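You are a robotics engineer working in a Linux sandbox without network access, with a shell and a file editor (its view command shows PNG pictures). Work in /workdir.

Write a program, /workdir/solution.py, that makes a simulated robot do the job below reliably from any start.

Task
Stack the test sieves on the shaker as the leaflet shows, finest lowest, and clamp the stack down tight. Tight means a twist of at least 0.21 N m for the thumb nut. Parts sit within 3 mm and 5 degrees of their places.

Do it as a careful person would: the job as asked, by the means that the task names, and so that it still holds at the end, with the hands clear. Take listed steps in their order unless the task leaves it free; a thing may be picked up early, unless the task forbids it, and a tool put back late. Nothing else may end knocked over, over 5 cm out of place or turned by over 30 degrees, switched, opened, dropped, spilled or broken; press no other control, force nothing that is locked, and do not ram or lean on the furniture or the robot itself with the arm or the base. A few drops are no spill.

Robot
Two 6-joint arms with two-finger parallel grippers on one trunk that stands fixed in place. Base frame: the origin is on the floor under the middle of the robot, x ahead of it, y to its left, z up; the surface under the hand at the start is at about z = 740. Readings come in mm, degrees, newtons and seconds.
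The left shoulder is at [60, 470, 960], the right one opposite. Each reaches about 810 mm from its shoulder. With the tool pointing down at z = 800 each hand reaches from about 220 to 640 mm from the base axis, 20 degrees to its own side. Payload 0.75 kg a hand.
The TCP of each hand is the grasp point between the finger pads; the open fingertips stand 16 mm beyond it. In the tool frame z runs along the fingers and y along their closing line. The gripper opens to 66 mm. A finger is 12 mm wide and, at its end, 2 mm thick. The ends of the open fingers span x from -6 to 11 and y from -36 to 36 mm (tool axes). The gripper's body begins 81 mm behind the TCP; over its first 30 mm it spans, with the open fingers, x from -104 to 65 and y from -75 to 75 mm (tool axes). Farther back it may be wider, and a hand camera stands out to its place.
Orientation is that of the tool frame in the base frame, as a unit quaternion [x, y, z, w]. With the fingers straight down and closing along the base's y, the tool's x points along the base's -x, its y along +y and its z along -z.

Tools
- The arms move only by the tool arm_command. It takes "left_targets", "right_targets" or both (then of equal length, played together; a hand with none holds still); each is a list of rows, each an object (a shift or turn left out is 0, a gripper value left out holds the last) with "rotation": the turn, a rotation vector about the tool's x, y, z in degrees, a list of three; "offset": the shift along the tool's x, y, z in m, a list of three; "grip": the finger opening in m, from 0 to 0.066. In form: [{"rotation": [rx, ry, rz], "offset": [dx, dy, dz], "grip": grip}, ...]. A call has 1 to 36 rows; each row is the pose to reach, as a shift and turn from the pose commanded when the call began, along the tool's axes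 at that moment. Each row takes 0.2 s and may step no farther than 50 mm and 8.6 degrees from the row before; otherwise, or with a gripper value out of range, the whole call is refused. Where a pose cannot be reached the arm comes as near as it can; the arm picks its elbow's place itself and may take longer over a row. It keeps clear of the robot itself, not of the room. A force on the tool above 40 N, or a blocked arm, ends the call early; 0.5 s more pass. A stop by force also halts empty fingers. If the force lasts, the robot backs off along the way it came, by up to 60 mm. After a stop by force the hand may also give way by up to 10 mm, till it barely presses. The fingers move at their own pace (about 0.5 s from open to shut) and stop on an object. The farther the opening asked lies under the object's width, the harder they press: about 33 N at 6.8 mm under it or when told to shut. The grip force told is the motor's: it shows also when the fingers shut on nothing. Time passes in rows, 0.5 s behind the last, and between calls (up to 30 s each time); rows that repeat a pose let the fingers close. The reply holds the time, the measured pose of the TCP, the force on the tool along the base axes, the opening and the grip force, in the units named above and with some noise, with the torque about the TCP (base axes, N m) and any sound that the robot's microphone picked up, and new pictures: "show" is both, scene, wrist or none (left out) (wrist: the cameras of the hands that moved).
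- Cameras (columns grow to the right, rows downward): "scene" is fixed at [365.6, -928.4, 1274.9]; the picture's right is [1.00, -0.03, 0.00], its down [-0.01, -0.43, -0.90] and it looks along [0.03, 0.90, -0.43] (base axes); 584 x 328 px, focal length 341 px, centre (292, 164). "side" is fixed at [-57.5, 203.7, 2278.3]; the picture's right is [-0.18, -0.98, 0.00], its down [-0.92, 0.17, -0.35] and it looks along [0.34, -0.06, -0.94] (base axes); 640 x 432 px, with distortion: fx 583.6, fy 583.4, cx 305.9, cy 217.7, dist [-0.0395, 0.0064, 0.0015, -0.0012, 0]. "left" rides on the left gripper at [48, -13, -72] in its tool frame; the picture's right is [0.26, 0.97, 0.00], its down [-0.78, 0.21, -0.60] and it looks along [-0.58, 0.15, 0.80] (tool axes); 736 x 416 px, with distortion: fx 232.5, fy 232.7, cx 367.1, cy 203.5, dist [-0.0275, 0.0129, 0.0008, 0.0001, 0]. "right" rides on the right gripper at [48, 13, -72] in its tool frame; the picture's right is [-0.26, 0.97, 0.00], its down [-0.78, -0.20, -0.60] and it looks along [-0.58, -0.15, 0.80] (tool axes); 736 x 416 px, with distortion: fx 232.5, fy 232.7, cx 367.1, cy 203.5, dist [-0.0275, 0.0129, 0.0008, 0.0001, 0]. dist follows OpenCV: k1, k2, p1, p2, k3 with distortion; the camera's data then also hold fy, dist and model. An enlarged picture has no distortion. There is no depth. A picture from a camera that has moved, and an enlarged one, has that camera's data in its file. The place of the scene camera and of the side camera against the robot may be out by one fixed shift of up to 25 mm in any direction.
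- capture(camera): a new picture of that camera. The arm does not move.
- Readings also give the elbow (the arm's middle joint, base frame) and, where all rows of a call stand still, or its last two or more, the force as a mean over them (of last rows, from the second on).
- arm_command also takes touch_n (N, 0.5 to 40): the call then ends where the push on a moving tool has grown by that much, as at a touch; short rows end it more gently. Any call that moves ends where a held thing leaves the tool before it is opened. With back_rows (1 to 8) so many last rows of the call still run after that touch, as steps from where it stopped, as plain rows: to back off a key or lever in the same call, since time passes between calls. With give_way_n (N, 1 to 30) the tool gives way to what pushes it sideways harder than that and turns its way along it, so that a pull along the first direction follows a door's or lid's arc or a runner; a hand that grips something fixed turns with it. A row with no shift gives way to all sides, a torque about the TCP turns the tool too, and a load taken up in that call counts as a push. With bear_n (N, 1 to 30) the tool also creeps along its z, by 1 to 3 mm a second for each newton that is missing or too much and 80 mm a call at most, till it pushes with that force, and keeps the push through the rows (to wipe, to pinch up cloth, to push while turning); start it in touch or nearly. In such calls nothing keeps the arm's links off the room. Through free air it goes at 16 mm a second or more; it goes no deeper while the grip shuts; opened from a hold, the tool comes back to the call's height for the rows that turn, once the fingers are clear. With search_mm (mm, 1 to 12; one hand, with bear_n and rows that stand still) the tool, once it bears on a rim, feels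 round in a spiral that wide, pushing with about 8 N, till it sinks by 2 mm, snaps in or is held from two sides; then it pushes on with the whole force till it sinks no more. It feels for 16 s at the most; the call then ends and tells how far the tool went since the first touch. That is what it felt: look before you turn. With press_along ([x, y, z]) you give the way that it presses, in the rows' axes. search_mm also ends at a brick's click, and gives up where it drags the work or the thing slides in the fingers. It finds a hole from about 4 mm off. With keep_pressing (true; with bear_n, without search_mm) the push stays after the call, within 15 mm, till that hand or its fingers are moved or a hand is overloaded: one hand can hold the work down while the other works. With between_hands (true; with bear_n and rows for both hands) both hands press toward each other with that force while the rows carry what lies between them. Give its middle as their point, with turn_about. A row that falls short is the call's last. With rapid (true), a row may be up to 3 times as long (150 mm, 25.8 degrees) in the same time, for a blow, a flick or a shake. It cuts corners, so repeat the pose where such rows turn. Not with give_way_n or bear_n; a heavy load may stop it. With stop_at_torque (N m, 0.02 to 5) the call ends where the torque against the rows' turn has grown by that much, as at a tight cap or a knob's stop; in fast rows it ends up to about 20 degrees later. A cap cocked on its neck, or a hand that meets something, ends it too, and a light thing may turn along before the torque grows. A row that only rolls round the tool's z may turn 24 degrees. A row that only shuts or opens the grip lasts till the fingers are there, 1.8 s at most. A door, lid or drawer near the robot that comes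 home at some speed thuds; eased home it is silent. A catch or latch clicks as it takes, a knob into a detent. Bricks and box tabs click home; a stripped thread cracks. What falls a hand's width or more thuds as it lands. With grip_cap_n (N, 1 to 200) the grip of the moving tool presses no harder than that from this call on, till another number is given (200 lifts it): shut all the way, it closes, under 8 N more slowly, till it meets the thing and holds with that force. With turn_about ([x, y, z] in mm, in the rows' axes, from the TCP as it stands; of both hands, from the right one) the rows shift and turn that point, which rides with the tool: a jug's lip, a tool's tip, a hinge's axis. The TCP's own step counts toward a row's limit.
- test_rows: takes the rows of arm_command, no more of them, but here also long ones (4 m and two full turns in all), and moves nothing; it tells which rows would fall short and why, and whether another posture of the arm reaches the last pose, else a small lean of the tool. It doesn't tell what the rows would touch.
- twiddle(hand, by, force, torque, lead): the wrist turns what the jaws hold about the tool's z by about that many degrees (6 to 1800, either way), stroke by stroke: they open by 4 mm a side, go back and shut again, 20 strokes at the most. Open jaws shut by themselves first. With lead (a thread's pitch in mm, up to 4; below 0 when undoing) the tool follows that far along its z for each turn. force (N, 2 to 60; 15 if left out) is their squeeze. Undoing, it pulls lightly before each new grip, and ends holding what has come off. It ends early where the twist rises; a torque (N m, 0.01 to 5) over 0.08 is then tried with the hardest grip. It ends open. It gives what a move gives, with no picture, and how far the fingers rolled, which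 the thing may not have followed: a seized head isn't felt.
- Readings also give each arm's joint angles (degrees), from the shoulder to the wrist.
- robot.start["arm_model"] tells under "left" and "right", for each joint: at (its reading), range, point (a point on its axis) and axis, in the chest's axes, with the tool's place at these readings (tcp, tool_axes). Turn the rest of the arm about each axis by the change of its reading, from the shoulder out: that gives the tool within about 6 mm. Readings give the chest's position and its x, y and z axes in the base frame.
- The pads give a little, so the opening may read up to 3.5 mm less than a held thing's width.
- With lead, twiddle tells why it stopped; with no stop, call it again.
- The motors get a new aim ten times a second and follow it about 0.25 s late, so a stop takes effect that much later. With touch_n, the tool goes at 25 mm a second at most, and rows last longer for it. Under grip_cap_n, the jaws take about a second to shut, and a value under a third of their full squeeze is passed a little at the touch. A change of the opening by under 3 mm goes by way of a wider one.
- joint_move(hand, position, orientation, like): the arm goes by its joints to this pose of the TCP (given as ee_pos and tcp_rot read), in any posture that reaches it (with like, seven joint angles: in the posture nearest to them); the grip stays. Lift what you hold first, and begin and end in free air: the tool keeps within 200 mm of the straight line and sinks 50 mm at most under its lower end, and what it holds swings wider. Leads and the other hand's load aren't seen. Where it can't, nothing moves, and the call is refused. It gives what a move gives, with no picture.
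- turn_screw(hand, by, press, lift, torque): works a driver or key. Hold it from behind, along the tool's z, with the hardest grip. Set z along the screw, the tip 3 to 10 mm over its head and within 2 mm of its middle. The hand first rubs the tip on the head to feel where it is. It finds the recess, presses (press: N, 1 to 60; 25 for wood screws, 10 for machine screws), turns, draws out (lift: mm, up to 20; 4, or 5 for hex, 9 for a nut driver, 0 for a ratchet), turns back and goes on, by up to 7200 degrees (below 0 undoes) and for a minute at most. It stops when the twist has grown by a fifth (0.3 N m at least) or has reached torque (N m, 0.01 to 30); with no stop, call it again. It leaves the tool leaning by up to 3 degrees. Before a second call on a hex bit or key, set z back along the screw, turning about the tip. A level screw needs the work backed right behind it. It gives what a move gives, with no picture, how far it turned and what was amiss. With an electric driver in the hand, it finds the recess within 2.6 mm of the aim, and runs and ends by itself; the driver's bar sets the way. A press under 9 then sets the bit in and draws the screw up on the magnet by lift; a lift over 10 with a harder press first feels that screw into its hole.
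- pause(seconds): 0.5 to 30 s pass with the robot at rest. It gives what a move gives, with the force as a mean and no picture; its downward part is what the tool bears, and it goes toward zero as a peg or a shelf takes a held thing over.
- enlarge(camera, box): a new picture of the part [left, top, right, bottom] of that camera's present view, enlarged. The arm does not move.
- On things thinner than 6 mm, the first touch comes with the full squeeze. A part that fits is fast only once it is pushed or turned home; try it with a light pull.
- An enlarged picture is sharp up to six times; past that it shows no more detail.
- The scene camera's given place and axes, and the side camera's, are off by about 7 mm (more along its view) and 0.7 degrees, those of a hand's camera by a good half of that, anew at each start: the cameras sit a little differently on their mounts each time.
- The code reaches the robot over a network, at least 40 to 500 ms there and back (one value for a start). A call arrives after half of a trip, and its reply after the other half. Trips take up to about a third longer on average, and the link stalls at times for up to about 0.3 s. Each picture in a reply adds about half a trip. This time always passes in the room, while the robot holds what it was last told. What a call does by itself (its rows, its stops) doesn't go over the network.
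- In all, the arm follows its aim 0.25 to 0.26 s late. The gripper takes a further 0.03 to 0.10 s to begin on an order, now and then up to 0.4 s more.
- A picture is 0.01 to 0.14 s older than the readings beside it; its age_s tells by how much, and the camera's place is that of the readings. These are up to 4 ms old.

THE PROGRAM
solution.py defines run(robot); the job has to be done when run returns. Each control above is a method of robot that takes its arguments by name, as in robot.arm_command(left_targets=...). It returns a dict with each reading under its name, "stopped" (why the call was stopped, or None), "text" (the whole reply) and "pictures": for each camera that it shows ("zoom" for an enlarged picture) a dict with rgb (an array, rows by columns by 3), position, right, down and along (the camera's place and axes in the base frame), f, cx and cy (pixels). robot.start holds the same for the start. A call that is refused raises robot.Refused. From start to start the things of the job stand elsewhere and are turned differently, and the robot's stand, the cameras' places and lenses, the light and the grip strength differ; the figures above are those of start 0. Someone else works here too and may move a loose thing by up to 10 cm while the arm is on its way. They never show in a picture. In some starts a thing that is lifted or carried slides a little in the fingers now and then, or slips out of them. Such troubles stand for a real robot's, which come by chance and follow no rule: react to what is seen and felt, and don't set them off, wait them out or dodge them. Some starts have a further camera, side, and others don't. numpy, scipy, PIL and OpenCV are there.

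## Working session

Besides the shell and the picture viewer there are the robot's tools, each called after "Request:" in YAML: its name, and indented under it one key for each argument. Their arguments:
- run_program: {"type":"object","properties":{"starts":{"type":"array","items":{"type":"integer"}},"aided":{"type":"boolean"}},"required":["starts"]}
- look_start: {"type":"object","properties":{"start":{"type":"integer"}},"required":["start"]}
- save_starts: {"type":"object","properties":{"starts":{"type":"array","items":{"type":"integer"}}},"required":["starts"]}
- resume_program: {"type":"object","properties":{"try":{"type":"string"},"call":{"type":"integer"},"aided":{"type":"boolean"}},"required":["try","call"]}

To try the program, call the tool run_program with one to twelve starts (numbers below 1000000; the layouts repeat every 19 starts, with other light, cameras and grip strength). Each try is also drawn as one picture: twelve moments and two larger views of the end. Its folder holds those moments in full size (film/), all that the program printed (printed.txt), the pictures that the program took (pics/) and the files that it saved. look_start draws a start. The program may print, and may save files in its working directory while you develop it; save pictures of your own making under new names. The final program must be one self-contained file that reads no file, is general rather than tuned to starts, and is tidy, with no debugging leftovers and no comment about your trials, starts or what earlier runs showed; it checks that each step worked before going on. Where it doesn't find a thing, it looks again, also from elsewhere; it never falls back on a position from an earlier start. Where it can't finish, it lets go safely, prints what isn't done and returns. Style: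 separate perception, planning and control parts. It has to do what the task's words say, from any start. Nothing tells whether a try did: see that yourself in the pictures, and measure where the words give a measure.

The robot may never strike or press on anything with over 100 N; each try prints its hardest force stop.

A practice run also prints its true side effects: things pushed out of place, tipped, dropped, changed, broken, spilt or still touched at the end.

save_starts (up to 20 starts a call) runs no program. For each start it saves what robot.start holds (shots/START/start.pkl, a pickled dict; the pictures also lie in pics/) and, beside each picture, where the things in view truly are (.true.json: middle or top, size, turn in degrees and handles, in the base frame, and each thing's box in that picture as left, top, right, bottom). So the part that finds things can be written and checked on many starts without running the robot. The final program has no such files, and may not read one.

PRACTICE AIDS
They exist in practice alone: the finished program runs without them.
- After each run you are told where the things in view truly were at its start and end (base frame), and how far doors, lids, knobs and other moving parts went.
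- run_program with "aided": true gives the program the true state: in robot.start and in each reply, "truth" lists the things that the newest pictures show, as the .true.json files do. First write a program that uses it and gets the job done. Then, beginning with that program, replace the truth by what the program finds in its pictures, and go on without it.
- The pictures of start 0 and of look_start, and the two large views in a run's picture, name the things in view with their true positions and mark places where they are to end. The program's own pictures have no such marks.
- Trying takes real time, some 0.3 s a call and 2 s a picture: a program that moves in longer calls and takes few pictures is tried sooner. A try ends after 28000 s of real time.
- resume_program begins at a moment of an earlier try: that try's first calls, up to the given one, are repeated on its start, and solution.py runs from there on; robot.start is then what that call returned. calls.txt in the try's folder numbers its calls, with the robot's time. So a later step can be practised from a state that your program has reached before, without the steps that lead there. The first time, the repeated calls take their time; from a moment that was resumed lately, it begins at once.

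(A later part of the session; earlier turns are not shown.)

```bash
cd /workdir && cat src/c_belief.py src/d_vision.py
```

```text
# -------------------------------------------------------------- perception

class Body:
    """A thing on the table (holder None, pose in the base frame) or in a hand (pose in its tool frame)."""

    def __init__(self, name, shape, slot):
        self.name, self.shape, self.slot = name, shape, slot
        self.pose = self.holder = None
        self.placed = self.label_known = False
        self.quality = 0.0


class Belief:
    """One Kalman filter over the poses of all things and the errors of both arms.

    An arm's true pose differs from its readings by an offset, a scale and a sag of the joints, by
    the place of its base, and by a drift that is only the same at nearby poses.
    """
    OFFSET, SCALE, SAG, BASE, DRIFT, MOUNT = (slice(6 * i, 6 * i + 6) for i in range(6))
    SPREAD = np.r_[np.array([1.5, 1.5, 1.5, 3, 3, 3]) * DEG, [0.008] * 6, np.array([0, 1, 1, 1, 1, 0]) * 0.4 * DEG / 300,
                   [6, 6, 6], [0.5 * DEG] * 3, [0.8] * 3, [0.22 * DEG] * 3, [3, 3, 5], [0.6 * DEG] * 3]
    MID_POSTURE = np.array([0, 40, 70, 0, 70, 0]) * DEG

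    def __init__(self, chains, mounts, shapes):
        self.chains, self.mounts = chains, mounts
        size = len(self.SPREAD)
        self.slots = {hand: np.arange(size) + size * i for i, hand in enumerate(HANDS)}
        self.errors = {hand: np.zeros(size) for hand in HANDS}
        self.postures = {}
        self.bodies = {name: Body(name, shape, np.arange(6) + 2 * size + 6 * i)
                       for i, (name, shape) in enumerate(shapes.items())}
        self.cov = np.diag(np.r_[self.SPREAD, self.SPREAD, np.zeros(6 * len(shapes))] ** 2)

    def known(self):
        return [body for body in self.bodies.values() if body.pose is not None]

    def _tool(self, hand, q):
        chain, error = self.chains[hand], self.errors[hand]
        frames = chain.frames(q)
        twists = chain.twists(frames)
        lever = twists[2] + np.cross(twists[3:].T, carry(frames[-1], np.array([0, 0, -110.0])))[:, 2]
        away = q - self.MID_POSTURE
        about = shift(*chain.shoulder)
        pose = (about @ to_pose(error[self.BASE]) @ inv(about)
                @ chain.tool(q + error[self.OFFSET] + error[self.SCALE] * away + error[self.SAG] * lever))
        return pose @ to_pose(error[self.DRIFT]), np.c_[twists, twists * away, twists * lever,
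                                                        adjoint(about), adjoint(pose), np.zeros((6, 6))]

    def tool(self, hand, q=None):
        """Where the tool truly is, now or in the posture q."""
        return self._tool(hand, self.postures[hand] if q is None else q)[0]

    def mount(self, hand):
        return self.mounts[hand] @ to_pose(self.errors[hand][self.MOUNT])

    def camera(self, hand):
        return self.tool(hand) @ self.mount(hand)

    def place(self, body):
        return body.pose if body.holder is None else self.tool(body.holder) @ body.pose

    def posture_for(self, hand, goal, rounds=4):
        """The posture to be read when the tool truly is at goal."""
        chain, read = self.chains[hand], goal
        for _ in range(rounds):
            q = chain.joints(read)
            read = chain.tool(q) @ inv(self.tool(hand, q)) @ goal
        return chain.joints(read)

    def moved(self, hand, q):
        if hand in self.postures:
            step = to_step(inv(self.chains[hand].tool(self.postures[hand])) @ self.chains[hand].tool(q))
            keep = math.exp(-norm(step[:3]) / 200 - norm(step[3:]) / (45 * DEG))
            rows = self.slots[hand][self.DRIFT]
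            self.errors[hand][self.DRIFT] *= keep
            self.cov[rows] *= keep
            self.cov[:, rows] *= keep
            self.cov[rows, rows] += (1 - keep ** 2) * self.SPREAD[self.DRIFT] ** 2
        self.postures[hand] = q

    def assume(self, body, pose, spread, holder=None):
        """Forgets what was known of a body's pose.

        The spread, in mm and degrees along its axes, is relative to the holder or else to the shaker.
        """
        body.pose, body.holder = pose, holder
        self.cov[body.slot] = self.cov[:, body.slot] = 0
        shaker = self.bodies["shaker"]
        if holder is None and body is not shaker:
            follow = adjoint(inv(pose) @ shaker.pose)
            self.cov[body.slot] = follow @ self.cov[shaker.slot]
            self.cov[:, body.slot] = self.cov[:, shaker.slot] @ follow.T
        self.loosen(body, spread)

    def loosen(self, body, spread):
        self.cov[body.slot, body.slot] += (np.array(spread) * [1, 1, 1, DEG, DEG, DEG]) ** 2

    def respin(self, body, angle):
        """Turns the frame of a round body about its axis."""
        body.pose = body.pose @ turn_z(angle)
        change = adjoint(turn_z(-angle))
        self.cov[body.slot] = change @ self.cov[body.slot]
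        self.cov[:, body.slot] = self.cov[:, body.slot] @ change.T

    def sight(self, hand, body):
        """A body's pose in a hand's camera, and how it depends on the state."""
        tool, by_arm = self._tool(hand, self.postures[hand])
        camera, place = tool @ self.mount(hand), self.place(body)
        motion = np.zeros((6, len(self.cov)))
        motion[:, self.slots[hand]] -= by_arm
        motion[:, self.slots[hand][self.MOUNT]] -= adjoint(camera)
        if body.holder:
            motion[:, self.slots[body.holder]] += self._tool(body.holder, self.postures[body.holder])[1]
        if body.slot is not None:
            motion[:, body.slot] += adjoint(place)
        return inv(camera) @ place, adjoint(inv(place)) @ motion

    def absorb(self, hand, body, match):
        """Updates the state with a match of the body's edges in that hand's picture."""
        doubt = np.diag((body.shape.doubt * np.array([1, 1, 1, DEG, DEG, DEG])) ** 2)
        soften = inv(4 * np.eye(6) + match.information @ doubt)
        information, pull = soften @ match.information, soften @ match.pull
        total = np.zeros(len(self.cov))
        for _ in range(3):
            pose, motion = self.sight(hand, body)
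            gain = self.cov @ motion.T @ inv(np.eye(6) + information @ motion @ self.cov @ motion.T)
            change = gain @ (pull - information @ (to_step(inv(match.pose) @ pose) - motion @ total)) - total
            total += change
            for side in HANDS:
                self.errors[side] += change[self.slots[side]]
            for other in self.known():
                other.pose = other.pose @ to_pose(change[other.slot])
        self.cov -= gain @ information @ motion @ self.cov
        self.cov = (self.cov + self.cov.T) / 2


class View:
    """A picture from a hand's camera. Points are given in the camera's frame."""

    def __init__(self, hand, picture, opening):
        self.hand, self.rgb, self.opening = hand, np.asarray(picture["rgb"]), opening
        self.size = np.array(self.rgb.shape[1::-1])
        self.focal = np.array([picture["f"], picture.get("fy", picture["f"])])
        self.centre = np.array([picture["cx"], picture["cy"]]) - 0.5
        self.dist = picture.get("dist", np.zeros(5))
        self.tone = 16 * np.sqrt(self.rgb.astype(np.float32) + 8)
        self.fields = {}

    def project(self, points):
        flat = np.clip(points[..., :2] / np.maximum(points[..., 2:], 1e-3), -3, 3)
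        x, y = flat[..., 0], flat[..., 1]
        k1, k2, p1, p2, k3 = self.dist
        r = x * x + y * y
        scale = 1 + r * (k1 + r * (k2 + r * k3))
        return self.centre + self.focal * np.stack([x * scale + 2 * p1 * x * y + p2 * (r + 2 * x * x),
                                                    y * scale + 2 * p2 * x * y + p1 * (r + 2 * y * y)], -1)

    def contains(self, points, border=4):
        pixels = self.project(points)
        return ((pixels > border) & (pixels < self.size - 1 - border)).all(-1) & (points[..., 2] > 10)

    def field(self, blur):
        if blur not in self.fields:
            self.fields[blur] = cv2.GaussianBlur(edge_field(self.tone), (0, 0), blur)
        return self.fields[blur]

    def nearest_edges(self, pixels, normals, spread):
        """For each pixel, the offset along its normal to the likeliest edge, and that edge's weight."""
        width = int(2.5 * spread) + 1
        across = pixels[:, None] + np.arange(-width - 4, width + 5)[:, None] * normals[:, None]
        along = (normals[:, ::-1] * (1, -1))[:, None]
        profile = sum(sample(self.tone, across + k * along) for k in range(-2, 3)) / 5
        slope = norm(gaussian_filter1d(profile, 0.9, axis=1, order=1), axis=-1)[:, 3:-3]
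        before, here, after = slope[:, :-2], slope[:, 1:-1], slope[:, 2:]
        peak = (here >= before) & (here > after) & (here > 1.2)
        offset = np.arange(-width, width + 1) + peak * (before - after) / (2 * np.minimum(before - 2 * here + after, -1e-6))
        weight = peak * here / (here + 4) * np.exp(-0.5 * (offset / spread) ** 2)
        best = np.arange(len(pixels)), weight.argmax(1)
        return offset[best], weight[best]


def sample(image, pixels):
    return cv2.remap(image, pixels.astype(np.float32), None, cv2.INTER_LINEAR, borderMode=cv2.BORDER_REPLICATE)


def edge_field(tone):
    """Edge strength, from 0 to 1, as a vector at twice the angle of the edge's normal."""
    smooth = cv2.GaussianBlur(tone, (0, 0), 0.8)
    gx, gy = cv2.Sobel(smooth, -1, 1, 0) / 8, cv2.Sobel(smooth, -1, 0, 1) / 8
    field = np.dstack([(gx * gx - gy * gy).sum(2), (2 * gx * gy).sum(2)])
    slope = np.sqrt(norm(field, axis=2, keepdims=True))
    return field / (slope * (slope + 5) + 1e-6)


def doubled(normals):
    return np.c_[normals[:, 0] ** 2 - normals[:, 1] ** 2, 2 * normals[:, 0] * normals[:, 1]]


class Match:
    """A shape laid over a picture, and moved until its edges lie on the picture's."""
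    DRAWS = np.random.default_rng(0).standard_normal((4000, 6))

    def __init__(self, view, shape, expected, cov, screens):
        self.view, self.shape, self.screens = view, shape, screens
        self.expected, self.cov = expected, cov + np.diag([1e-4] * 3 + [1e-8] * 3)
        self.pose, self.score, self.support, self.share = expected, -np.inf, 0.0, 0.0
        self.information, self.pull = np.zeros((6, 6)), np.zeros(6)
        edges = self._visible(expected)
        if len(edges) < 12:
            return
        best = self._search(expected, edges, None)
        for _ in range(3):
            if best[2] > 0.97:
                break
            again = self._search(best[0], edges, 5.0)
            if again[1] < best[1] + 0.01:
                break
            best = again
        self.pose = best[0]
        edges = self._visible(self.pose)
        if len(edges) >= 12:
            self.pose, self.score, self.support, self.information, self.pull = self._refine(self.pose, edges, (1.5, 1.2, 1.2))

    def _visible(self, pose):
        edges = self.shape.edges(inv(pose)[:3, 3])
        points = carry(pose, edges[:, :3])
        shown = self.view.contains(points)
        shown[shown] = unscreened(points[shown], self.screens)
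        self.share = shown.mean()
        return edges[shown]

    def _linearise(self, pose, edges):
        """Pixels, edge normals, and the pixels' motion with the pose."""
        points = carry(pose, edges[:, :3])
        pixels = self.view.project(points)
        by_shift = np.stack([self.view.project(points + 0.01 * axis) - pixels for axis in pose[:3, :3].T], -1) / 0.01
        motion = np.concatenate([by_shift, np.cross(edges[:, None, :3], by_shift)], -1)
        if not self.shape.period:
            motion[..., 5] = 0
        normals = (by_shift @ edges[:, 3:, None])[:, ::-1, 0] * (1, -1)
        return pixels, normals / (norm(normals, axis=1, keepdims=True) + 1e-9), motion

    def _search(self, pose, edges, within):
        """Draws poses round this one, at most some pixels away, and refines those that best fit the blurred edges."""
        pixels, normals, motion = self._linearise(pose, edges[::1 + len(edges) // 110])
        metric = np.einsum("nij,nik->jk", motion, motion) / len(pixels)
        cov = inv(inv(self.cov) + metric / within ** 2 * 2) if within else self.cov
        spread = math.sqrt(np.trace(metric @ cov) / 2)
        draws = self.DRAWS[:int(min(4000, 300 + 200 * spread))]
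        steps = 1.2 * draws @ np.linalg.cholesky(cov).T
        moves = np.einsum("nij,mj->mni", motion, steps)
        blur = float(np.clip(round(spread / 5), 1, 6))
        fits = (sample(self.view.field(blur), pixels + moves) * doubled(normals)).sum(2).mean(1)
        fits *= np.exp(-0.008 * (draws ** 2).sum(1))
        starts = [pose]
        for _ in range(int(min(6, 2 * spread))):
            best = fits.argmax()
            starts.append(pose @ to_pose(steps[best]))
            fits[norm(moves - moves[best], axis=2).mean(1) < 1.5 * blur] = -np.inf
        spreads = np.linspace(1 + 1.3 * blur, 1.2, 4)
        return max((self._refine(start, edges, spreads) for start in starts), key=lambda result: result[1])

    def _refine(self, pose, edges, spreads):
        prior = inv(self.cov)
        for spread in spreads:
            pixels, normals, motion = self._linearise(pose, edges)
            rows = np.einsum("ni,nij->nj", normals, motion)
            offsets, weights = self.view.nearest_edges(pixels, normals, spread)
            away, step = to_step(inv(self.expected) @ pose), np.zeros(6)
            for _ in range(3):
                trust = weights / (1 + ((offsets - rows @ step) / max(0.6, spread / 2.5)) ** 2)
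                information, pull = rows.T @ (rows * trust[:, None]), rows.T @ (trust * offsets)
                step = np.linalg.solve(information + prior, pull - prior @ away)
            pose = pose @ to_pose(step)
        self.surprise = (away + step) @ prior @ (away + step)
        score = weights.mean() - 0.002 * self.surprise
        return pose, score, (weights > 0.2).mean(), information, pull - information @ step


def unscreened(points, screens):
    """Which points no screen hides. A screen: solids, their frame's view of the camera, and a margin."""
    free = np.ones(len(points), bool)
    for solids, camera, margin in screens:
        local = carry(camera, points)
        for solid in solids:
            free &= ~hidden_by(solid, local, camera[:3, 3], margin)
    return free
```

```bash
cd /workdir && cat src/e_scene.py src/f_plan.py
```

```text
RINGS = ("pan", "purple", "blue", "green", "yellow", "orange", "red", "black")
HUES = {"purple": 268, "blue": 214, "green": 135, "yellow": 47, "orange": 24, "red": 2}
STACK = RINGS + ("cover",)
NUTS = ("first nut", "second nut")
SHAPES = {"shaker": Shaker(), "pan": Pan(), **{name: Sieve() for name in RINGS[1:]},
          "cover": Cover(), "yoke": Yoke(), **{name: Nut() for name in NUTS}}


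class Scene:
    """Finds the things in pictures and keeps the belief about them up to date."""
    CORNER, CELLS, CELL = np.array([200.0, -680.0]), (330, 760), 2.0
    ON_TABLE = (40, 40, 0.1, 0.1, 0.1, 4)

    def __init__(self, belief):
        self.belief, self.bodies = belief, belief.bodies

    def screens(self, view, body=None):
        camera = self.belief.camera(view.hand)
        found = [(other.shape.solids, inv(self.belief.place(other)) @ camera, -1.0)
                 for other in self.belief.known() if other is not body]
        return found + [(Fingers(view.opening).solids, self.belief.mount(view.hand), 1.0)]

    def match(self, view, body, within=None):
        """Fits a body in a picture; within says how many mm off its line of sight it may lie."""
        pose, motion = self.belief.sight(view.hand, body)
        cov = motion @ self.belief.cov @ motion.T
        if within:
            ray = inv(pose)[:3, 3] / norm(pose[:3, 3])
            across = np.c_[np.eye(3) - np.outer(ray, ray), np.zeros((3, 3))]
            cov = cov - cov @ across.T @ np.linalg.solve(across @ cov @ across.T + within ** 2 * np.eye(3), across @ cov)
        return Match(view, body.shape, pose, cov, [] if body.slot is None else self.screens(view, body))

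    def track(self, view, body, support=0.6, share=0.25):
        match = self.match(view, body)
        found = match.support >= support and match.share >= share
        if found:
            self.belief.absorb(view.hand, body, match)
            body.quality = max(body.quality, match.score * match.share)
        return found

    def track_fingers(self, view):
        fingers = Body("fingers", Fingers(view.opening), None)
        fingers.pose, fingers.holder = np.eye(4), view.hand
        return self.track(view, fingers, 0.8)

    def shown(self, view, body):
        """The share of a body's outline that a picture should show."""
        points = carry(self.belief.sight(view.hand, body)[0], body.shape.stencil[::4, :3])
        return (view.contains(points) & unscreened(points, self.screens(view, body))).mean()

    def candidates(self, view, shape, count):
        """The places on the table where the shape's outline best fits the picture, as seen from above."""
        top = TABLE_Z + shape.height
        cells = np.stack(np.indices(self.CELLS), -1) * self.CELL + self.CORNER
        points = carry(inv(self.belief.camera(view.hand)),
                       np.dstack([cells, np.full(self.CELLS, top + shape.stencil[0, 2])]))
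        valid = cv2.erode(view.contains(points).astype(np.uint8), np.ones((5, 5)))
        field = cv2.GaussianBlur(edge_field(sample(view.tone, view.project(points))) * valid[..., None], (0, 0), 1.0)
        half = int(shape.radius / self.CELL) + 2
        yaws = np.arange(0, shape.period, 4 * DEG) if shape.period else [0.0]
        best, best_yaw = np.zeros(self.CELLS), np.zeros(self.CELLS)
        for yaw in yaws:
            spots = np.rint(carry(turn_z(yaw), shape.stencil[:, :3])[:, :2] / self.CELL).astype(int) + half
            along = carry(turn_z(yaw), shape.stencil[:, 3:])
            kernel = np.zeros((2 * half + 1, 2 * half + 1, 2), np.float32)
            np.add.at(kernel, tuple(spots.T), doubled(along[:, :2] * (1, -1)) / len(spots))
            fit = sum(cv2.filter2D(field[..., i], -1, kernel[..., i], borderType=cv2.BORDER_CONSTANT) for i in (0, 1))
            best_yaw[fit > best] = yaw
            best = np.maximum(best, fit)
        peaks = np.argwhere((best == maximum_filter(best, 15)) & (best > 0.3))
        peaks = sorted(map(tuple, peaks), key=lambda cell: -best[cell])
        poses = [upright(*cells[cell], top, best_yaw[cell]) for cell in peaks]
        return [pose for pose in poses if not self.taken(pose, shape)][:count]

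    def taken(self, pose, shape):
        """Whether a known thing stands where this one would."""
        girth = shape.half_width if isinstance(shape, Yoke) else min(shape.radius, 60)
        points = pose[None, :3, 3] + np.array([[0, 0, 0], [0, 0, -8], [0, 0, -16]])
        return any(distance_to(solid, carry(inv(other.pose), points)).min() < 0.6 * girth
                   for other in self.belief.known() if other.holder is None for solid in other.shape.solids)

    def colours(self, view, match, points):
        """The colours at these points of a matched body, over the colour of the table around it."""
        eye, shape = inv(match.pose)[:3, 3], match.shape
        around = np.vstack([circle(shape.radius + gap, -shape.height, 40) for gap in (14, 24)])[:, :3]
        around = around[~hidden_by(shape.solids[0], around, eye, 3)]
        found = []
        for group in (points, around):
            group = carry(match.pose, group)
            group = group[view.contains(group, 1) & unscreened(group, match.screens)]
            if not len(group):
                return np.zeros((1, 3))
            found.append(sample(view.rgb, view.project(group)[None])[0].astype(float))
        table = found[1][found[1].sum(1) >= np.median(found[1].sum(1))]
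        return found[0] / np.maximum(np.median(table, 0), 1)

    def paint(self, view, match):
        """Hue, saturation and lightness of a matched body."""
        eye, shape = inv(match.pose)[:3, 3], match.shape
        if isinstance(shape, Sieve):
            spots = np.vstack([circle(37.25, 0, 40), facing(circle(shape.radius, -9, 60), eye),
                               seen_into(circle(shape.bore, -8, 60), eye, shape.bore - 0.5)])
        elif isinstance(shape, Yoke):
            spots = outline(65, 6, 0, 5)
        else:
            spots = circle(0.7 * shape.radius, shape.stencil[0, 2], 40)
        colours = self.colours(view, match, spots[:, :3])
        chroma = np.ptp(colours, axis=1) / (colours.max(1) + 0.05)
        vivid = np.median(colours[chroma >= np.median(chroma)], 0)
        hue, saturation, _ = cv2.cvtColor(vivid.astype(np.float32)[None, None], cv2.COLOR_RGB2HSV)[0, 0]
        return hue, saturation, np.percentile(colours.mean(1), 30)

    def trial(self, view, name, pose):
        """Fits the named body at a candidate place, without changing the belief."""
        body = self.bodies[name]
        kept = body.pose, body.holder, self.belief.cov.copy()
        self.belief.assume(body, pose, self.ON_TABLE)
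        match = self.match(view, body, 9 if isinstance(body.shape, (Sieve, Cover, Nut)) else 4)
        body.pose, body.holder, self.belief.cov = kept
        return match

    def adopt(self, view, name, pose, match):
        body = self.bodies[name]
        self.belief.assume(body, pose, self.ON_TABLE)
        self.belief.absorb(view.hand, body, match)
        body.label_known, body.quality = False, match.score * match.share

    def find_shaker(self, view):
        for pose in self.candidates(view, SHAPES["shaker"], 3):
            pose = upright(*pose[:3, 3], wrap(heading(pose), math.pi))
            match = self.trial(view, "shaker", pose)
            if match.support > 0.8 and match.share > 0.3:
                self.adopt(view, "shaker", pose, match)
                return True
        return False

    def ring_name(self, view, match):
        hue, saturation, lightness = self.paint(view, match)
        if saturation > 0.28:
            return min(HUES, key=lambda name: abs(wrap(hue - HUES[name], 360)))
        return "black" if lightness < 0.29 else "pan"

    def clutter(self, view, match):
        """The share of a body's surroundings that is not plain table."""
        eye, shape = inv(match.pose)[:3, 3], match.shape
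        around = np.vstack([circle(shape.radius + gap, -shape.height, 60) for gap in (10, 18)])[:, :3]
        points = carry(match.pose, around[~hidden_by(shape.solids[0], around, eye, 6)])
        points = points[view.contains(points) & unscreened(points, match.screens)]
        return (norm(sample(view.field(1.0), view.project(points)[None]), axis=2) > 0.3).mean() if len(points) else 1.0

    def identify(self, view, kind, pose):
        """The name, pose and match of what lies at a candidate place, if it is one of the parts."""
        poses = {name: upright(*pose[:2, 3], TABLE_Z + SHAPES[name].height, heading(pose)) for name in SHAPES}
        match = self.trial(view, kind, poses[kind])
        if match.share < 0.6 or kind != "yoke" and self.clutter(view, match) > 0.45:
            return None
        if self.taken(self.belief.camera(view.hand) @ match.pose, match.shape):
            return None
        name = kind
        if kind == "black" and match.score > 0.3:
            name = self.ring_name(view, match)
            if name == "pan":
                rivals = {rival: self.trial(view, rival, poses[rival]) for rival in ("pan", "cover")}
                name = max(rivals, key=lambda rival: rivals[rival].score)
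                match = rivals[name]
        elif kind in NUTS:
            hue, saturation, lightness = self.paint(view, match)
            if not (25 < hue < 70 and saturation > 0.15 or lightness > 1.1 and match.score > 0.7):
                return None
            name = next((nut for nut in NUTS if self.bodies[nut].pose is None), None)
        least = 0.48 if name in STACK else 0.6
        return (name, poses[name], match) if name and match.score > least else None

    def sweep(self, view):
        """Checks the parts that a picture should show on the table, and looks in it for the missing ones."""
        shaker = self.bodies["shaker"]
        if shaker.pose is None:
            if not self.find_shaker(view):
                return
        elif self.shown(view, shaker) > 0.3:
            self.track(view, shaker, 0.8, 0.2)
        eye = self.belief.camera(view.hand)[:2, 3]
        for body in sorted(self.belief.known(), key=lambda body: norm(body.pose[:2, 3] - eye)):
            if body is not shaker and not body.placed and not body.holder and self.shown(view, body) > 0.8:
                if not self.track(view, body, 0.65):
                    body.pose = None
        for kind, names in (("black", STACK), (NUTS[0], NUTS), ("yoke", ("yoke",))):
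            if any(self.bodies[name].pose is None or self.bodies[name].quality < 0.5 for name in names):
                for pose in self.candidates(view, SHAPES[kind], len(names) + 3):
                    found = not self.taken(pose, SHAPES[kind]) and self.identify(view, kind, pose)
                    if found and self.outdoes(self.bodies[found[0]], found[2]):
                        self.adopt(view, *found)

    @staticmethod
    def outdoes(body, match):
        return body.pose is None or not body.placed and not body.holder and match.score * match.share > body.quality + 0.05

    def read_label(self, view, body):
        """Turns a sieve's frame so that its x runs through the two labels."""
        pose = self.belief.sight(view.hand, body)[0]
        wall = circle(body.shape.radius, -9, 360)
        sight = inv(pose)[:3, 3] - wall[:, :3]
        points = carry(pose, wall[:, :3])
        seen = (sight[:, :2] * wall[:, :2]).sum(1) > 0.12 * body.shape.radius * norm(sight, axis=1)
        seen &= view.contains(points) & unscreened(points, self.screens(view, body))
        if seen.sum() < 90:
            return
        rows = np.stack([carry(pose @ shift(z=z), wall[seen, :3]) for z in np.linspace(-3.5, 3.5, 8)])
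        colours = np.log(sample(view.rgb, view.project(rows)) + 5.0)
        white = (colours.min(2) - (0.8 * colours.max(2) if body.name in HUES else 0)).max(0)
        angles, yaws = np.arctan2(wall[seen, 1], wall[seen, 0]), np.arange(180) * DEG
        masks = (abs(wrap(angles - yaws[:, None], math.pi)) < body.shape.label).astype(float)
        masks -= masks.mean(1, keepdims=True)
        white -= white.mean()
        fits = masks @ white / (norm(masks, axis=1) * norm(white) + 1e-9)
        if fits.max() > 0.7 and white.std() > 0.1:
            self.belief.respin(body, yaws[fits.argmax()])
            body.label_known = True


# ---------------------------------------------------------------- planning

def box_points(low, high, spacing):
    """Points on the faces of a box."""
    axes = [np.linspace(a, b, 2 + int((b - a) / spacing)) for a, b in zip(low, high)]
    points = np.stack(np.meshgrid(*axes), -1).reshape(-1, 3)
    return points[((points == low) | (points == high)).any(1)]


def gripper_points(opening):
    """Points on the gripper, in the tool frame."""
    points = [box_points((-30, -75, -105), (30, 75, -81), 9), box_points((-104, -22, -150), (-30, 22, -108), 9),
              box_points((40, -25, -92), (66, 25, -68), 9), box_points((-38, -45, -215), (38, 45, -105), 16)]
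    for rise, side in itertools.product(np.arange(0, 95, 6.0), (-1, 1)):
        y = sorted(side * (opening / 2 + np.array([0, Fingers.thickness + 0.47 * rise])))
        points.append(box_points((max(-30, Fingers.far - 0.38 * rise), y[0], Fingers.tip - rise),
                                 (min(30, Fingers.near + 0.33 * rise), y[1], Fingers.tip - rise), 9))
    return np.unique(np.vstack(points), axis=0)


class Grip:
    """A way to hold a part: which hand, how it leans, and its spin about the part's upright axis."""

    def __init__(self, hand, shape, twist, lean, spin):
        self.hand, self.shape, self.twist, self.lean, self.spin = hand, shape, twist, lean, spin

    def spun(self, spin):
        return Grip(self.hand, self.shape, self.twist, self.lean, spin)

    def tool(self, pose):
        """The tool's pose on a part at pose; the spin counts from the base's x."""
        return (pose @ turn_z(self.spin - heading(pose)) @ shift(*self.shape.pinch) @ tool_down(self.twist, self.lean)
                @ shift(-Fingers.middle, 0, 5 - Fingers.tip))


class Move:
    """One pick and place: the grip, the turn on the way, and the spot on the table if it is only a stopover."""

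    def __init__(self, cost, grip, turn, spot=None):
        self.cost, self.grip, self.turn, self.spot = cost, grip, turn, spot


class Planner:
    SPINS = np.arange(24) * 15 * DEG
    WIDE = 30.0

    def __init__(self, belief):
        self.belief, self.bodies = belief, belief.bodies
        self.clouds, self.backdrop = {}, []

    def fence(self):
        """The leaflet leans back behind the parts on the left: keeps the hands out of that space."""
        x, y = self.bodies["shaker"].pose[:2, 3]
        back = max([x + 70] + [body.pose[0, 3] + min(body.shape.radius, 40) for body in self.belief.known()
                               if body.pose[1, 3] > y + 60]) + 25 - x
        slope = 28 * DEG
        self.backdrop = [np.array([[-math.cos(slope), 0, math.sin(slope), back * math.cos(slope) + 45 * math.sin(slope)],
                                   [0, -1, 0, 40], [0, 0, 1, -225]])]

    def gap(self, points, skip=()):
        """How far these points stay from the things that stand about, up to WIDE."""
        least = self.WIDE
        for body in self.belief.known():
            if body.holder or body in skip:
                continue
            shaker = body.name == "shaker"
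            local = carry(inv(body.pose), points[points[:, 2] < body.pose[2, 3] + (230 if shaker else 0) + 1.5 * self.WIDE])
            if shaker and len(local):
                least = min([least] + [max(distance_to(solid, local).min(), 8.0) for solid in self.backdrop])
            local = local[(abs(local[:, :2]) < body.shape.radius + self.WIDE).all(1)]
            if len(local):
                least = min(least, *(distance_to(solid, local).min() for solid in body.shape.solids))
        return least

    def clearance(self, hand, q, opening, load=None, skip=(), table=False):
        """How far the hand, its forearm and its load stay from other things in this posture."""
        size = 4 * math.ceil(opening / 4)
        if size not in self.clouds:
            self.clouds[size] = gripper_points(size)
        tool, frames = self.belief.tool(hand, q), self.belief.chains[hand].frames(q)
        forearm = np.linspace(frames[2, :3, 3], frames[3, :3, 3], 24)
        side = 35 * frames[2, :3, 1]
        points = [carry(tool, self.clouds[size])] + [forearm + k * side - (0, 0, 40) for k in (-1, -0.5, 0, 0.5, 1)]
        if load:
            outline_ = load.shape.stencil[::3, :3]
            points += [carry(tool @ load.pose, outline_), carry(tool @ load.pose, outline_ * (1, 1, 0) - (0, 0, load.shape.height))]
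        points = np.vstack(points)
        return min(self.gap(points, skip), points[:, 2].min() - TABLE_Z if table else self.WIDE)

    def cost(self, hand, tool, opening, skip=(), rises=(0, 30), least=4.0):
        """What it costs to stand at this pose and straight above it; infinite where that cannot be done."""
        chain, total = self.belief.chains[hand], 0.0
        if norm(tool[:3, 3] - chain.hand * tool[:3, 2] - chain.shoulder) > chain.upper + chain.fore + 20:
            return math.inf
        postures = [self.belief.posture_for(hand, shift(z=rise) @ tool, 1) for rise in rises]
        if min(map(chain.room, postures)) < 7 * DEG:
            return math.inf
        for q in postures:
            gap = self.clearance(hand, q, opening, skip=skip)
            if gap < least:
                return math.inf
            total += (max(0, 20 - gap) / 10) ** 2 + (max(0, 22 * DEG - chain.room(q)) / (10 * DEG)) ** 2 + 0.03 * q[5] ** 2
        return total / len(rises)

    def grips(self, shape, spins):
        return [Grip(hand, shape, twist, lean * DEG, spin)
                for hand, twist, lean, spin in itertools.product(HANDS, shape.twists, shape.leans, spins)]

    def grip_cost(self, body, grip, pose, rises=(0, 30)):
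        return self.cost(grip.hand, grip.tool(pose), grip.shape.opening, (body,), rises) + (grip.lean / (32 * DEG)) ** 2

    def ranked(self, body, grips, pose, rises=(0, 30)):
        costs = [(self.grip_cost(body, grip, pose, rises), grip) for grip in grips]
        return sorted((pair for pair in costs if pair[0] < math.inf), key=lambda pair: pair[0])

    def spins_on(self, body, pose):
        return heading(pose) + (np.array([0, math.pi]) if body.shape.period else self.SPINS)

    def spins_for(self, body, start, end_spin, end):
        """The spins at which to take a part at start so that it comes to lie as end does."""
        if body.shape.period or body.label_known:
            return end_spin - heading(end) + heading(start) + np.array([0, math.pi])
        return self.SPINS[::2]

    def spots(self, body):
        """Free places on the table in front of and beside the shaker."""
        x, y = self.bodies["shaker"].pose[:2, 3]
        radius = min(body.shape.radius, 60)
        disc = np.vstack([circle(r, TABLE_Z + 8, 16)[:, :3] for r in (radius, radius / 2, 1)])
        found = []
        for dx, dy in itertools.product(range(-175, 30, 35), range(-315, 400, 45)):
            gap = self.gap(disc + (x + dx, y + dy, 0), (body,))
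            if gap > 18:
                found.append((upright(x + dx, y + dy, TABLE_Z + body.shape.height), (self.WIDE - gap) / 12))
        return found

    def move(self, body, seat, endings):
        """The next move toward the seat, where endings are the grips that work there, with their costs."""
        moves = []
        for cost, ending in endings[:40]:
            picks = self.ranked(body, map(ending.spun, self.spins_for(body, body.pose, ending.spin, seat)), body.pose)
            moves += [Move(cost + more, grip, ending.spin - grip.spin) for more, grip in picks[:1]]
        best = min(moves, key=lambda move: move.cost, default=None)
        if best and best.cost < endings[0][0] + 3.5:
            return best
        other = self.stopover(body, seat, endings) if endings else None
        if best and not (other and other.cost + 2.5 < best.cost):
            return best
        if other:
            return other
        raise Trouble(f"no way to bring the {body.name} to its place")

    def stopover(self, body, seat, endings):
        """A move to a place on the table from which the part can be taken to its seat."""
        picks = self.ranked(body, self.grips(body.shape, self.spins_on(body, body.pose)), body.pose)[:120:2]
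        if not picks:
            return None
        end_cost, ending = endings[0]
        shoulders = [self.belief.chains[hand].shoulder[:2] for hand in (ending.hand, picks[0][1].hand)]
        spots = sorted(self.spots(body), key=lambda spot: 30 * spot[1] + max(norm(spot[0][:2, 3] - s) for s in shoulders))
        best = None
        for tried, (spot, crowding) in enumerate(spots[:40]):
            if best and tried > 5:
                break
            for second_cost, second in self.ranked(body, map(ending.spun, self.SPINS), spot)[:8]:
                lie = spot @ turn_z(heading(seat) - ending.spin + second.spin)
                for pick_cost, grip in picks:
                    total = end_cost + crowding + second_cost + pick_cost
                    if best and total > best.cost:
                        break
                    for spin in self.spins_for(body, lie, grip.spin, body.pose):
                        cost = total + self.grip_cost(body, grip.spun(spin), spot)
                        if cost < (best.cost if best else math.inf):
                            best = Move(cost, grip, spin - grip.spin, spot)
        return best

    def viewpoint(self, hand, target, opening, skip=(), distances=(160, 220, 300), avoid=()):
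        """A tool pose from which the free half of the picture shows the target from the side, and its cost."""
        toward = target - self.belief.chains[hand].shoulder
        ahead, mount, best = math.atan2(toward[1], toward[0]), self.belief.mount(hand), (math.inf, None)
        for (far, distance), lean, swing in itertools.product(enumerate(distances), (22, 8, 36), (0, -30, 30, -60, 60)):
            effort = 0.8 * far + abs(lean - 22) / 25 + abs(swing) / 100
            if effort > best[0]:
                continue
            tool = tool_down(ahead + swing * DEG, lean * DEG)
            ray = (tool @ mount)[:3, :3] @ np.array([0, -0.32, 0.95])
            tool[:3, 3] = target - distance * ray - (tool @ mount)[:3, 3]
            eye = (tool @ mount)[:3, 3]
            if any(norm(eye - other) < 60 for other in avoid):
                continue
            sight = np.linspace(target - 45 * ray, eye, 30)
            effort += self.cost(hand, tool, opening, rises=(0,), least=18) + (self.WIDE - self.gap(sight, skip)) / 12
            best = min(best, (effort, tool), key=lambda pair: pair[0])
        return best

    def straight(self, hand, start, end):
        """Postures along the straight line between two tool poses, without the first."""
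        step = to_step(inv(start) @ end)
        count = 1 + int(max(norm(step[:3]) / 15, norm(step[3:]) / (8 * DEG)))
        return [self.belief.posture_for(hand, blend(start, end, (i + 1) / count)) for i in range(count)]

    def route(self, hand, goal, opening, load=None):
        """Postures that take the tool to goal well clear of everything, by way of one free pose near each end."""
        chain, start = self.belief.chains[hand], self.belief.tool(hand)
        end = self.belief.posture_for(hand, goal)
        if chain.room(end) < 2 * DEG:
            raise Trouble("a pose is out of reach")
        ends = [self.clearance(hand, q, opening, load, table=True) for q in (self.belief.postures[hand], end)]

        def risk(path, floor):
            if min(map(chain.room, path)) < min(2 * DEG, chain.room(self.belief.postures[hand]) - DEG):
                return math.inf
            gaps = np.array([self.clearance(hand, q, opening, load, table=True) for q in path])
            return math.inf if gaps.min() < floor else (np.maximum(0, 24 - gaps) ** 2).sum()

        def ways_out(pose, gap):
            inward = (chain.shoulder - pose[:3, 3]) * (1, 1, 0)
            inward /= norm(inward)
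            high = max(0, 1045 - pose[2, 3])
            steps = [(0, 0, 40), (0, 0, 90), (-80, 0, 25), (-110, 0, 70), 50 * inward + (0, 0, 50), 130 * inward + (0, 0, 70),
                     40 * inward + (0, 0, high), 130 * inward + (0, 0, high), (-110, 0, high)]
            found = [(0.0, [self.belief.posture_for(hand, pose)])]
            for step in steps:
                path = found[0][1] + self.straight(hand, pose, shift(*step) @ pose)
                found.append((norm(step) + risk(path[1:], min(gap - 1.5, 8)), path))
            return [way for way in found if way[0] < math.inf]

        def span(a, b):
            return norm((a - b) * (450, 400, 300, 150, 150, 60))

        options = sorted(((out + into + span(a[-1], b[-1]), a, b) for (out, a), (into, b)
                          in itertools.product(ways_out(start, ends[0]), ways_out(goal, ends[1]))), key=lambda way: way[0])
        best, best_path = math.inf, None
        for length, a, b in options:
            if length > best:
                break
            middle = list(np.linspace(a[-1], b[-1], 2 + int(span(a[-1], b[-1]) / 15))[1:])
            length += risk(middle, min(min(ends) - 1.5, 8))
            if length < best:
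                best, best_path = length, a[1:] + middle + b[-2::-1]
        if best_path is None:
            raise Trouble("no free way for the arm")
        return best_path
```

```bash
cd /workdir && cat src/g_control.py src/h_job.py
```

```text
# ----------------------------------------------------------------- control

def read_tool(reply, hand):
    pose = shift(*reply[hand + "_ee_pos"])
    pose[:3, :3] = Rotation.from_quat(reply[hand + "_tcp_rot"]).as_matrix()
    return pose


def read_camera(picture):
    pose = shift(*picture["position"])
    pose[:3, :3] = Rotation.from_matrix(np.c_[picture["right"], picture["down"], picture["along"]]).as_matrix()
    return pose


class Arm:
    """Drives one arm.

    plan is the posture it should be in, aim the one that the motors are told, q the one it is in. Each
    joint trails its aim by a sag under load and by its friction, on the side that it last turned to.
    """

    def __init__(self, robot, hand, belief):
        self.robot, self.hand, self.belief, self.chain = robot, hand, belief, belief.chains[hand]
        self.load = None
        self.read(robot.start)
        self.forget_aim()

    def read(self, reply):
        self.opening = reply[self.hand + "_gripper_width"]
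        self.wrench = np.r_[reply[self.hand + "_wrist_force"], reply[self.hand + "_ft_torque"]]
        self.stand_at(read_tool(reply, self.hand))

    def stand_at(self, pose):
        self.q = self.chain.joints(pose)
        self.belief.moved(self.hand, self.q)

    def tool(self):
        return self.belief.tool(self.hand)

    def lag(self, q):
        on_elbow = 0.49 * math.sin(q[1] + q[2]) + 0.08 * math.sin(q[1] + q[2] + q[4])
        on_shoulder = on_elbow + 0.73 * math.sin(q[1])
        sag = np.array([0, -1.28 * on_shoulder, -1.25 * on_elbow, 0, -0.07, 0])
        friction = np.array([0.25, 0.87 * max(on_shoulder, 0.3), 1.05 * on_elbow, 0.2, 0.15, 0.33])
        return (sag + self.sides * friction) * DEG

    def forget_aim(self):
        self.plan, self.aim, self.sides, self.aim_known = self.q, self.q, np.zeros(6), False

    def reset_aim(self):
        """Rows count from an aim that is not told; a move to an absolute pose makes it known."""
        aim = self.q + self.lag(self.q)
        pose = self.chain.tool(aim)
        try:
            self.read(self.robot.joint_move(hand=self.hand, position=pose[:3, 3].tolist(),
                                            orientation=Rotation.from_matrix(pose[:3, :3]).as_quat().tolist()))
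            self.plan, self.aim, self.aim_known = self.q, aim, True
        except self.robot.Refused:
            pass

    def play(self, aims, grip=None, **options):
        """Takes the aim through these postures, a row each."""
        queue, rows = list(aims), []
        start = last = self.chain.tool(self.aim)
        previous = self.aim
        while queue:
            pose = self.chain.tool(queue[0])
            step, total = to_step(inv(last) @ pose), to_step(inv(start) @ pose)
            if norm(step[:3]) > 48 or norm(step[3:]) > 8.3 * DEG:
                queue.insert(0, (previous + queue[0]) / 2)
                continue
            rows.append({"offset": (total[:3] / 1000).tolist(), "rotation": (total[3:] / DEG).tolist()})
            if grip is not None:
                rows[-1]["grip"] = grip / 1000
            previous, last = queue.pop(0), pose
            if not queue or len(rows) == 36 or norm(total[3:]) > 150 * DEG:
                reply = self.robot.arm_command(**{self.hand + "_targets": rows}, **options)
                self.read(reply)
                self.aim, start, rows = previous, last, []
                if reply["stopped"]:
                    self.forget_aim()
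                    raise Trouble(f"the {self.hand} arm {reply['stopped']}")

    def grip(self, opening, **options):
        self.play([self.aim], opening, **options)

    def spaced(self, path, stride, swing):
        """Postures along a path from the planned one, one a row, eased in and out."""
        path = np.array([self.plan, *path])
        fine = np.vstack([path[:1]] + [np.linspace(a, b, 2 + int(abs(b - a).max() / (2 * DEG)))[1:]
                                       for a, b in zip(path, path[1:])])
        tools = [self.chain.tool(q) for q in fine]
        steps = np.array([to_step(inv(a) @ b) for a, b in zip(tools, tools[1:])])
        time = np.r_[0, np.cumsum(np.maximum(norm(steps[:, :3], axis=1) / stride, norm(steps[:, 3:], axis=1) / swing) + 1e-9)]
        count = math.ceil(time[-1] + 1) if time[-1] > 0.5 else 1
        speed = np.minimum(1, np.minimum(np.arange(count) + 1, count - np.arange(count)) / 2)
        marks = np.cumsum(speed) / speed.sum() * time[-1]
        return np.array([np.interp(marks, time, column) for column in fine.T]).T

    def follow(self, path, stride=32.0, swing=7 * DEG, grip=None, **options):
        """Follows postures, leading each joint by its lag."""
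        aims, turned = [], self.plan
        for self.plan in self.spaced(path, stride, swing):
            going = abs(self.plan - turned) > 0.06 * DEG
            self.sides = np.where(going, np.sign(self.plan - turned), self.sides)
            turned = np.where(going, self.plan, turned)
            aims.append(self.plan + self.lag(self.plan))
        self.play(aims, grip, **options)

    def lift(self, height, stride=12.0, **options):
        """Goes straight up, or down, from the planned pose."""
        pose = self.chain.tool(self.plan)
        self.follow([self.chain.joints(shift(z=z) @ pose) for z in np.linspace(0, height, 2 + int(abs(height) / 6))[1:]],
                    stride, **options)

    def sink(self, depth):
        """Goes slowly down, with the lead of each joint kept as it is."""
        pose, lag = self.chain.tool(self.plan), self.aim - self.plan
        path = [self.chain.joints(shift(z=-z) @ pose) for z in np.linspace(0, depth, 2 + int(depth / 2))[1:]]
        self.plan = path[-1]
        self.play([q + lag for q in path])

    def miss(self, goal, spot):
        """The shift of a spot that rides with the tool, and the turn, that are left to the goal; base axes."""
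        tool = self.tool()
        return np.r_[carry(goal, spot) - carry(tool, spot), to_step(goal @ inv(tool))[3:]]

    def dock(self, goal, spot, angle):
        """Corrects what is left to the goal; turns smaller than angle are let be.

        The arm backs off and comes down again with every joint turning the same way each time, so
        that friction leaves the same lag each time.
        """
        miss, centre = self.miss(goal, spot), carry(self.tool(), spot)
        miss[3:] *= norm(miss[3:]) > angle
        miss[:3] *= 1 - 0.4 * np.exp(-(miss[:3] / 1.2) ** 2)
        true = shift(*centre) @ to_pose(miss) @ shift(*-centre) @ self.belief.tool(self.hand, self.plan)
        end = self.belief.posture_for(self.hand, true)
        pose = self.chain.tool(end)
        back = self.chain.joints(shift(z=8) @ pose)
        back[:3] = np.minimum(back, end - 0.5 * DEG)[:3]
        wrist = self.chain.frames(back)[3, :3, 3] - self.chain.frames(end)[3, :3, 3]
        self.follow([self.chain.joints(shift(*wrist) @ pose)], 10)
        self.follow([end], 2)

    def near(self, goal, spot, across, height, angle):
        miss = self.miss(goal, spot)
        return norm(miss[:2]) < across and abs(miss[2]) < height and norm(miss[3:]) < angle

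    def settle(self, goal, spot, across, height, angle, tries=5):
        for _ in range(tries):
            if self.near(goal, spot, across, height, angle):
                return True
            self.dock(goal, spot, 0.85 * angle)
        return self.near(goal, spot, across, height, angle)


class Eyes:
    """Takes pictures with the hands' cameras."""
    AHEAD = (160, 0, 576, 235)

    def __init__(self, robot, arms):
        self.robot, self.arms = robot, arms
        self.lenses = {hand: View(hand, robot.start["pictures"][hand], arms[hand].opening) for hand in HANDS}

    def picture(self, hand, box=None):
        arm = self.arms[hand]
        if box is None:
            picture = self.robot.capture(camera=hand)["pictures"][hand]
        else:
            picture = self.robot.enlarge(camera=hand, box=[int(round(edge)) for edge in box])["pictures"]["zoom"]
        arm.stand_at(read_camera(picture) @ inv(arm.belief.mounts[hand]))
        return View(hand, picture, arm.opening)

    def on(self, hand, *bodies):
        """An enlarged picture that takes in these bodies."""
        lens, belief = self.lenses[hand], self.arms[hand].belief
        points = np.vstack([carry(belief.sight(hand, body)[0], body.shape.stencil[:, :3] - (0, 0, depth))
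                            for body in bodies for depth in (0, body.shape.height)])
        pixels = np.clip(lens.project(points), 0, lens.size)
        low, high = pixels.min(0) - 16, pixels.max(0) + 16
        least = points[:, 2].min() / lens.focal[0]
        size = lens.size * np.clip(((high - low) / lens.size).max(), min(0.25 / least, 0.6), 1)
        corner = np.clip((low + high - size) / 2, 0, lens.size - size)
        return self.picture(hand, [*corner, *(corner + size)] if size[0] < 0.9 * lens.size[0] else None)


# --------------------------------------------------------------------- job

class Job:
    STATIONS = [("left", 440, 110, 10), ("left", 335, 110, 0), ("left", 335, 480, 0), ("left", 440, 480, 10),
                ("right", 335, -290, 0), ("right", 440, -290, 10), ("right", 335, -110, 0), ("right", 410, -110, 10),
                ("left", 440, 300, 10), ("left", 335, 300, 0), ("right", 440, -470, 10), ("right", 335, -470, 0)]
    SIDE = {"left": 1, "right": -1}

    def __init__(self, robot):
        start = robot.start
        self.robot = robot
        self.belief = Belief({hand: Chain(start["arm_model"][hand], start["chest position"]) for hand in HANDS},
                             {hand: inv(read_tool(start, hand)) @ read_camera(start["pictures"][hand]) for hand in HANDS}, SHAPES)
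        self.bodies, self.scene, self.planner = self.belief.bodies, Scene(self.belief), Planner(self.belief)
        self.shaker = self.bodies["shaker"]
        self.arms = {hand: Arm(robot, hand, self.belief) for hand in HANDS}
        self.eyes = Eyes(robot, self.arms)
        self.parked = set()

    # Moving

    def go(self, hand, goal, opening=None):
        """Takes one hand to a pose by a free way, after getting the other out of the way."""
        for other in set(HANDS) - {hand} - self.parked:
            self.park(other)
        self.parked.discard(hand)
        self.travel(self.arms[hand], goal, opening)

    def travel(self, arm, goal, opening=None):
        if not arm.aim_known:
            arm.reset_aim()
        arm.follow(self.planner.route(arm.hand, goal, max(opening or 0, arm.opening), arm.load), grip=opening)

    def park(self, hand):
        self.travel(self.arms[hand], shift(320, 430 * self.SIDE[hand], 1080) @ tool_down(0))
        self.parked.add(hand)

    # Looking

    def survey(self, wanted):
        """Looks over the table, from one station after another, until these things are found."""
        for attempt, (hand, x, y, lean) in itertools.product(range(2), self.STATIONS):
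            if all(body.pose is not None for body in wanted):
                break
            self.go(hand, shift(x + 30 * attempt, y, 1060 - lean) @ tool_down(-self.SIDE[hand] * (15 - 30 * attempt) * DEG, lean * DEG), 4)
            view = self.eyes.picture(hand, Eyes.AHEAD)
            self.scene.sweep(view)
            self.read_labels(view)
            if self.shaker.pose is not None:
                self.planner.fence()

    def read_labels(self, view):
        for name in RINGS[1:]:
            body = self.bodies[name]
            if body.pose is not None and not (body.label_known or body.placed or body.holder) and self.scene.shown(view, body) > 0.8:
                self.scene.read_label(view, body)

    def inspect(self, body):
        """Looks at a sieve from the side, to find its labels."""
        eyes = []
        while body.name in RINGS[1:] and not body.label_known and len(eyes) < 2:
            (cost, tool), hand = min(((self.planner.viewpoint(hand, body.pose[:3, 3], 4, (body,), avoid=eyes), hand) for hand in HANDS),
                                     key=lambda option: option[0][0])
            if tool is None:
                return
            self.go(hand, tool, 4)
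            eyes.append(self.belief.camera(hand)[:3, 3])
            view = self.eyes.on(hand, body)
            self.find_again(view, body)
            self.scene.read_label(view, body)

    def find_again(self, view, body):
        """Tracks a part that should stand on the table, or gives it up for lost."""
        if not self.scene.track(view, body, 0.65):
            body.pose = None
            self.scene.sweep(self.eyes.picture(view.hand))
            raise Trouble(f"the {body.name} is not where it was")

    def check_load(self, arm, view):
        """Measures how the held part lies in the fingers now."""
        for spread, support in (((0.7, 0.7, 0.7, 1.5, 1.5, 1), 0.65), ((3, 3, 4, 9, 9, 4), 0.65)):
            self.belief.loosen(arm.load, spread)
            if self.scene.track(view, arm.load, support):
                return
        raise Trouble(f"the {arm.load.name} is not in the hand")

    def track_stack(self, view):
        for body in [self.shaker] + [body for body in self.belief.known() if body.placed and not body.holder][-2:]:
            self.scene.track(view, body, 0.7, 0.04 if body is self.shaker else 0.12)

    # Picking and placing

    def pick(self, body, grip):
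        arm, spot = self.arms[grip.hand], np.array([Fingers.middle, 0, Fingers.tip - 5])
        spin = grip.spin - heading(body.pose)

        def goal(rise):
            return shift(z=rise) @ grip.spun(heading(body.pose) + spin).tool(body.pose)

        self.go(grip.hand, goal(45), body.shape.opening)
        self.find_again(self.eyes.on(arm.hand, body), body)
        arm.dock(goal(17), spot, 0)
        self.find_again(self.eyes.on(arm.hand, body), body)
        arm.settle(goal(17), spot, 1.5, 3, 1.5 * DEG, 3)
        arm.sink(-arm.miss(goal(0), spot)[2])
        arm.grip(0)
        arm.load, body.placed = body, False
        self.belief.assume(body, inv(arm.tool()) @ body.pose, (1.2, 1.2, 0.8, 1.5, 1.5, 0.7), arm.hand)
        arm.lift(22)
        self.check_load(arm, self.eyes.on(arm.hand, body))

    def release(self, arm, rest, spread):
        """Opens the fingers and lifts them off the part, which should stay at rest."""
        body = arm.load
        arm.grip(body.shape.opening)
        arm.load = None
        self.belief.assume(body, rest, spread)
        arm.lift(30)
        return self.scene.track(self.eyes.on(arm.hand, body), body, 0.65)

    def set_down(self, arm, spot):
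        body = arm.load
        self.go(arm.hand, shift(z=25) @ spot @ inv(body.pose))
        self.check_load(arm, self.eyes.on(arm.hand, body))
        arm.dock(shift(z=8) @ spot @ inv(body.pose), body.pose[:3, 3], 0)
        arm.sink(self.belief.place(body)[2, 3] - spot[2, 3] + 2.5)
        now = self.belief.place(body)
        if not self.release(arm, upright(*now[:2, 3], spot[2, 3], heading(now)), (2, 2, 0.1, 0.1, 0.1, 1)):
            body.pose = None

    def seat(self, body, yaw=0.0):
        """Where a part of the stack, or the yoke, belongs; yaw counts from the shaker's x."""
        order = STACK + ("yoke",)
        below = [self.bodies[name] for name in order[:order.index(body.name)]]
        height = Shaker.ring + sum(part.shape.pitch for part in below + [body])
        off = np.zeros(2)
        if below and body.name in STACK:
            off = (inv(self.shaker.pose) @ below[-1].pose)[:2, 3]
            off *= max(0, 1 - 0.25 / (norm(off) + 1e-9))
        return self.shaker.pose @ upright(*off, height, yaw)

    def line_up(self, arm, goal, across, angle):
        """Brings the held part to goal(), looking and correcting until it is there."""
        body = arm.load
        for looks in range(4):
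            view = self.eyes.on(arm.hand, body)
            self.check_load(arm, view)
            self.track_stack(view)
            tool, spot = goal() @ inv(body.pose), carry(body.pose, np.array([0, 0, -body.shape.height]))
            close = arm.near(tool, spot, 2.5, 4, 2 * DEG)
            if arm.settle(tool, spot, across, 1.2, angle) and close:
                return

    def insert(self, arm, yaw):
        body = arm.load
        entry = body.shape.entry

        def goal(rise):
            return shift(z=rise) @ self.seat(body, yaw)

        self.go(arm.hand, goal(entry + 20) @ inv(body.pose))
        view = self.eyes.on(arm.hand, body)
        self.check_load(arm, view)
        self.track_stack(view)
        arm.dock(goal(entry + 5) @ inv(body.pose), body.pose[:3, 3], 0)
        self.line_up(arm, lambda: goal(entry + 2.5), 0.55, 1.0 * DEG)
        arm.sink(self.belief.place(body)[2, 3] - goal(-2)[2, 3])
        seen = self.release(arm, goal(0), (1, 1, 2, 2.5, 2.5, 1))
        off = inv(goal(0)) @ body.pose
        if not seen or abs(off[2, 3]) > 1.5 or tilt(off) > 2.2 * DEG:
            raise Trouble(f"the {body.name} does not sit in its place")
        self.belief.assume(body, goal(0) @ upright(*off[:2, 3], 0, heading(off)), (0.25, 0.25, 0.1, 0.1, 0.1, 0.3))
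        body.placed = True

    def stack(self, body):
        seat = self.seat(body, 90 * DEG if body.name == "yoke" else 0)
        rises = (0, body.shape.entry + 16)
        endings = self.planner.ranked(body, self.planner.grips(body.shape, self.planner.spins_on(body, seat)), seat, rises)
        for _ in range(10):
            try:
                self.survey([body])
                self.inspect(body)
                move = self.planner.move(body, seat, endings)
                arm, yaw = self.arms[move.grip.hand], heading(body.pose) + move.turn
                self.pick(body, move.grip)
                if move.spot is not None:
                    self.set_down(arm, move.spot @ turn_z(yaw))
                    continue
                self.insert(arm, yaw - heading(self.shaker.pose))
                return
            except Trouble as trouble:
                print(trouble)
                raise
        raise Trouble(f"the {body.name} is not in its place")

    def begin(self):
        for hand in HANDS:
            self.scene.track_fingers(self.eyes.lenses[hand])
        self.survey(self.bodies.values())

    def run(self):
        self.begin()
        for name in STACK + ("yoke",):
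            self.stack(self.bodies[name])


def run(robot):
    Job(robot).run()
```

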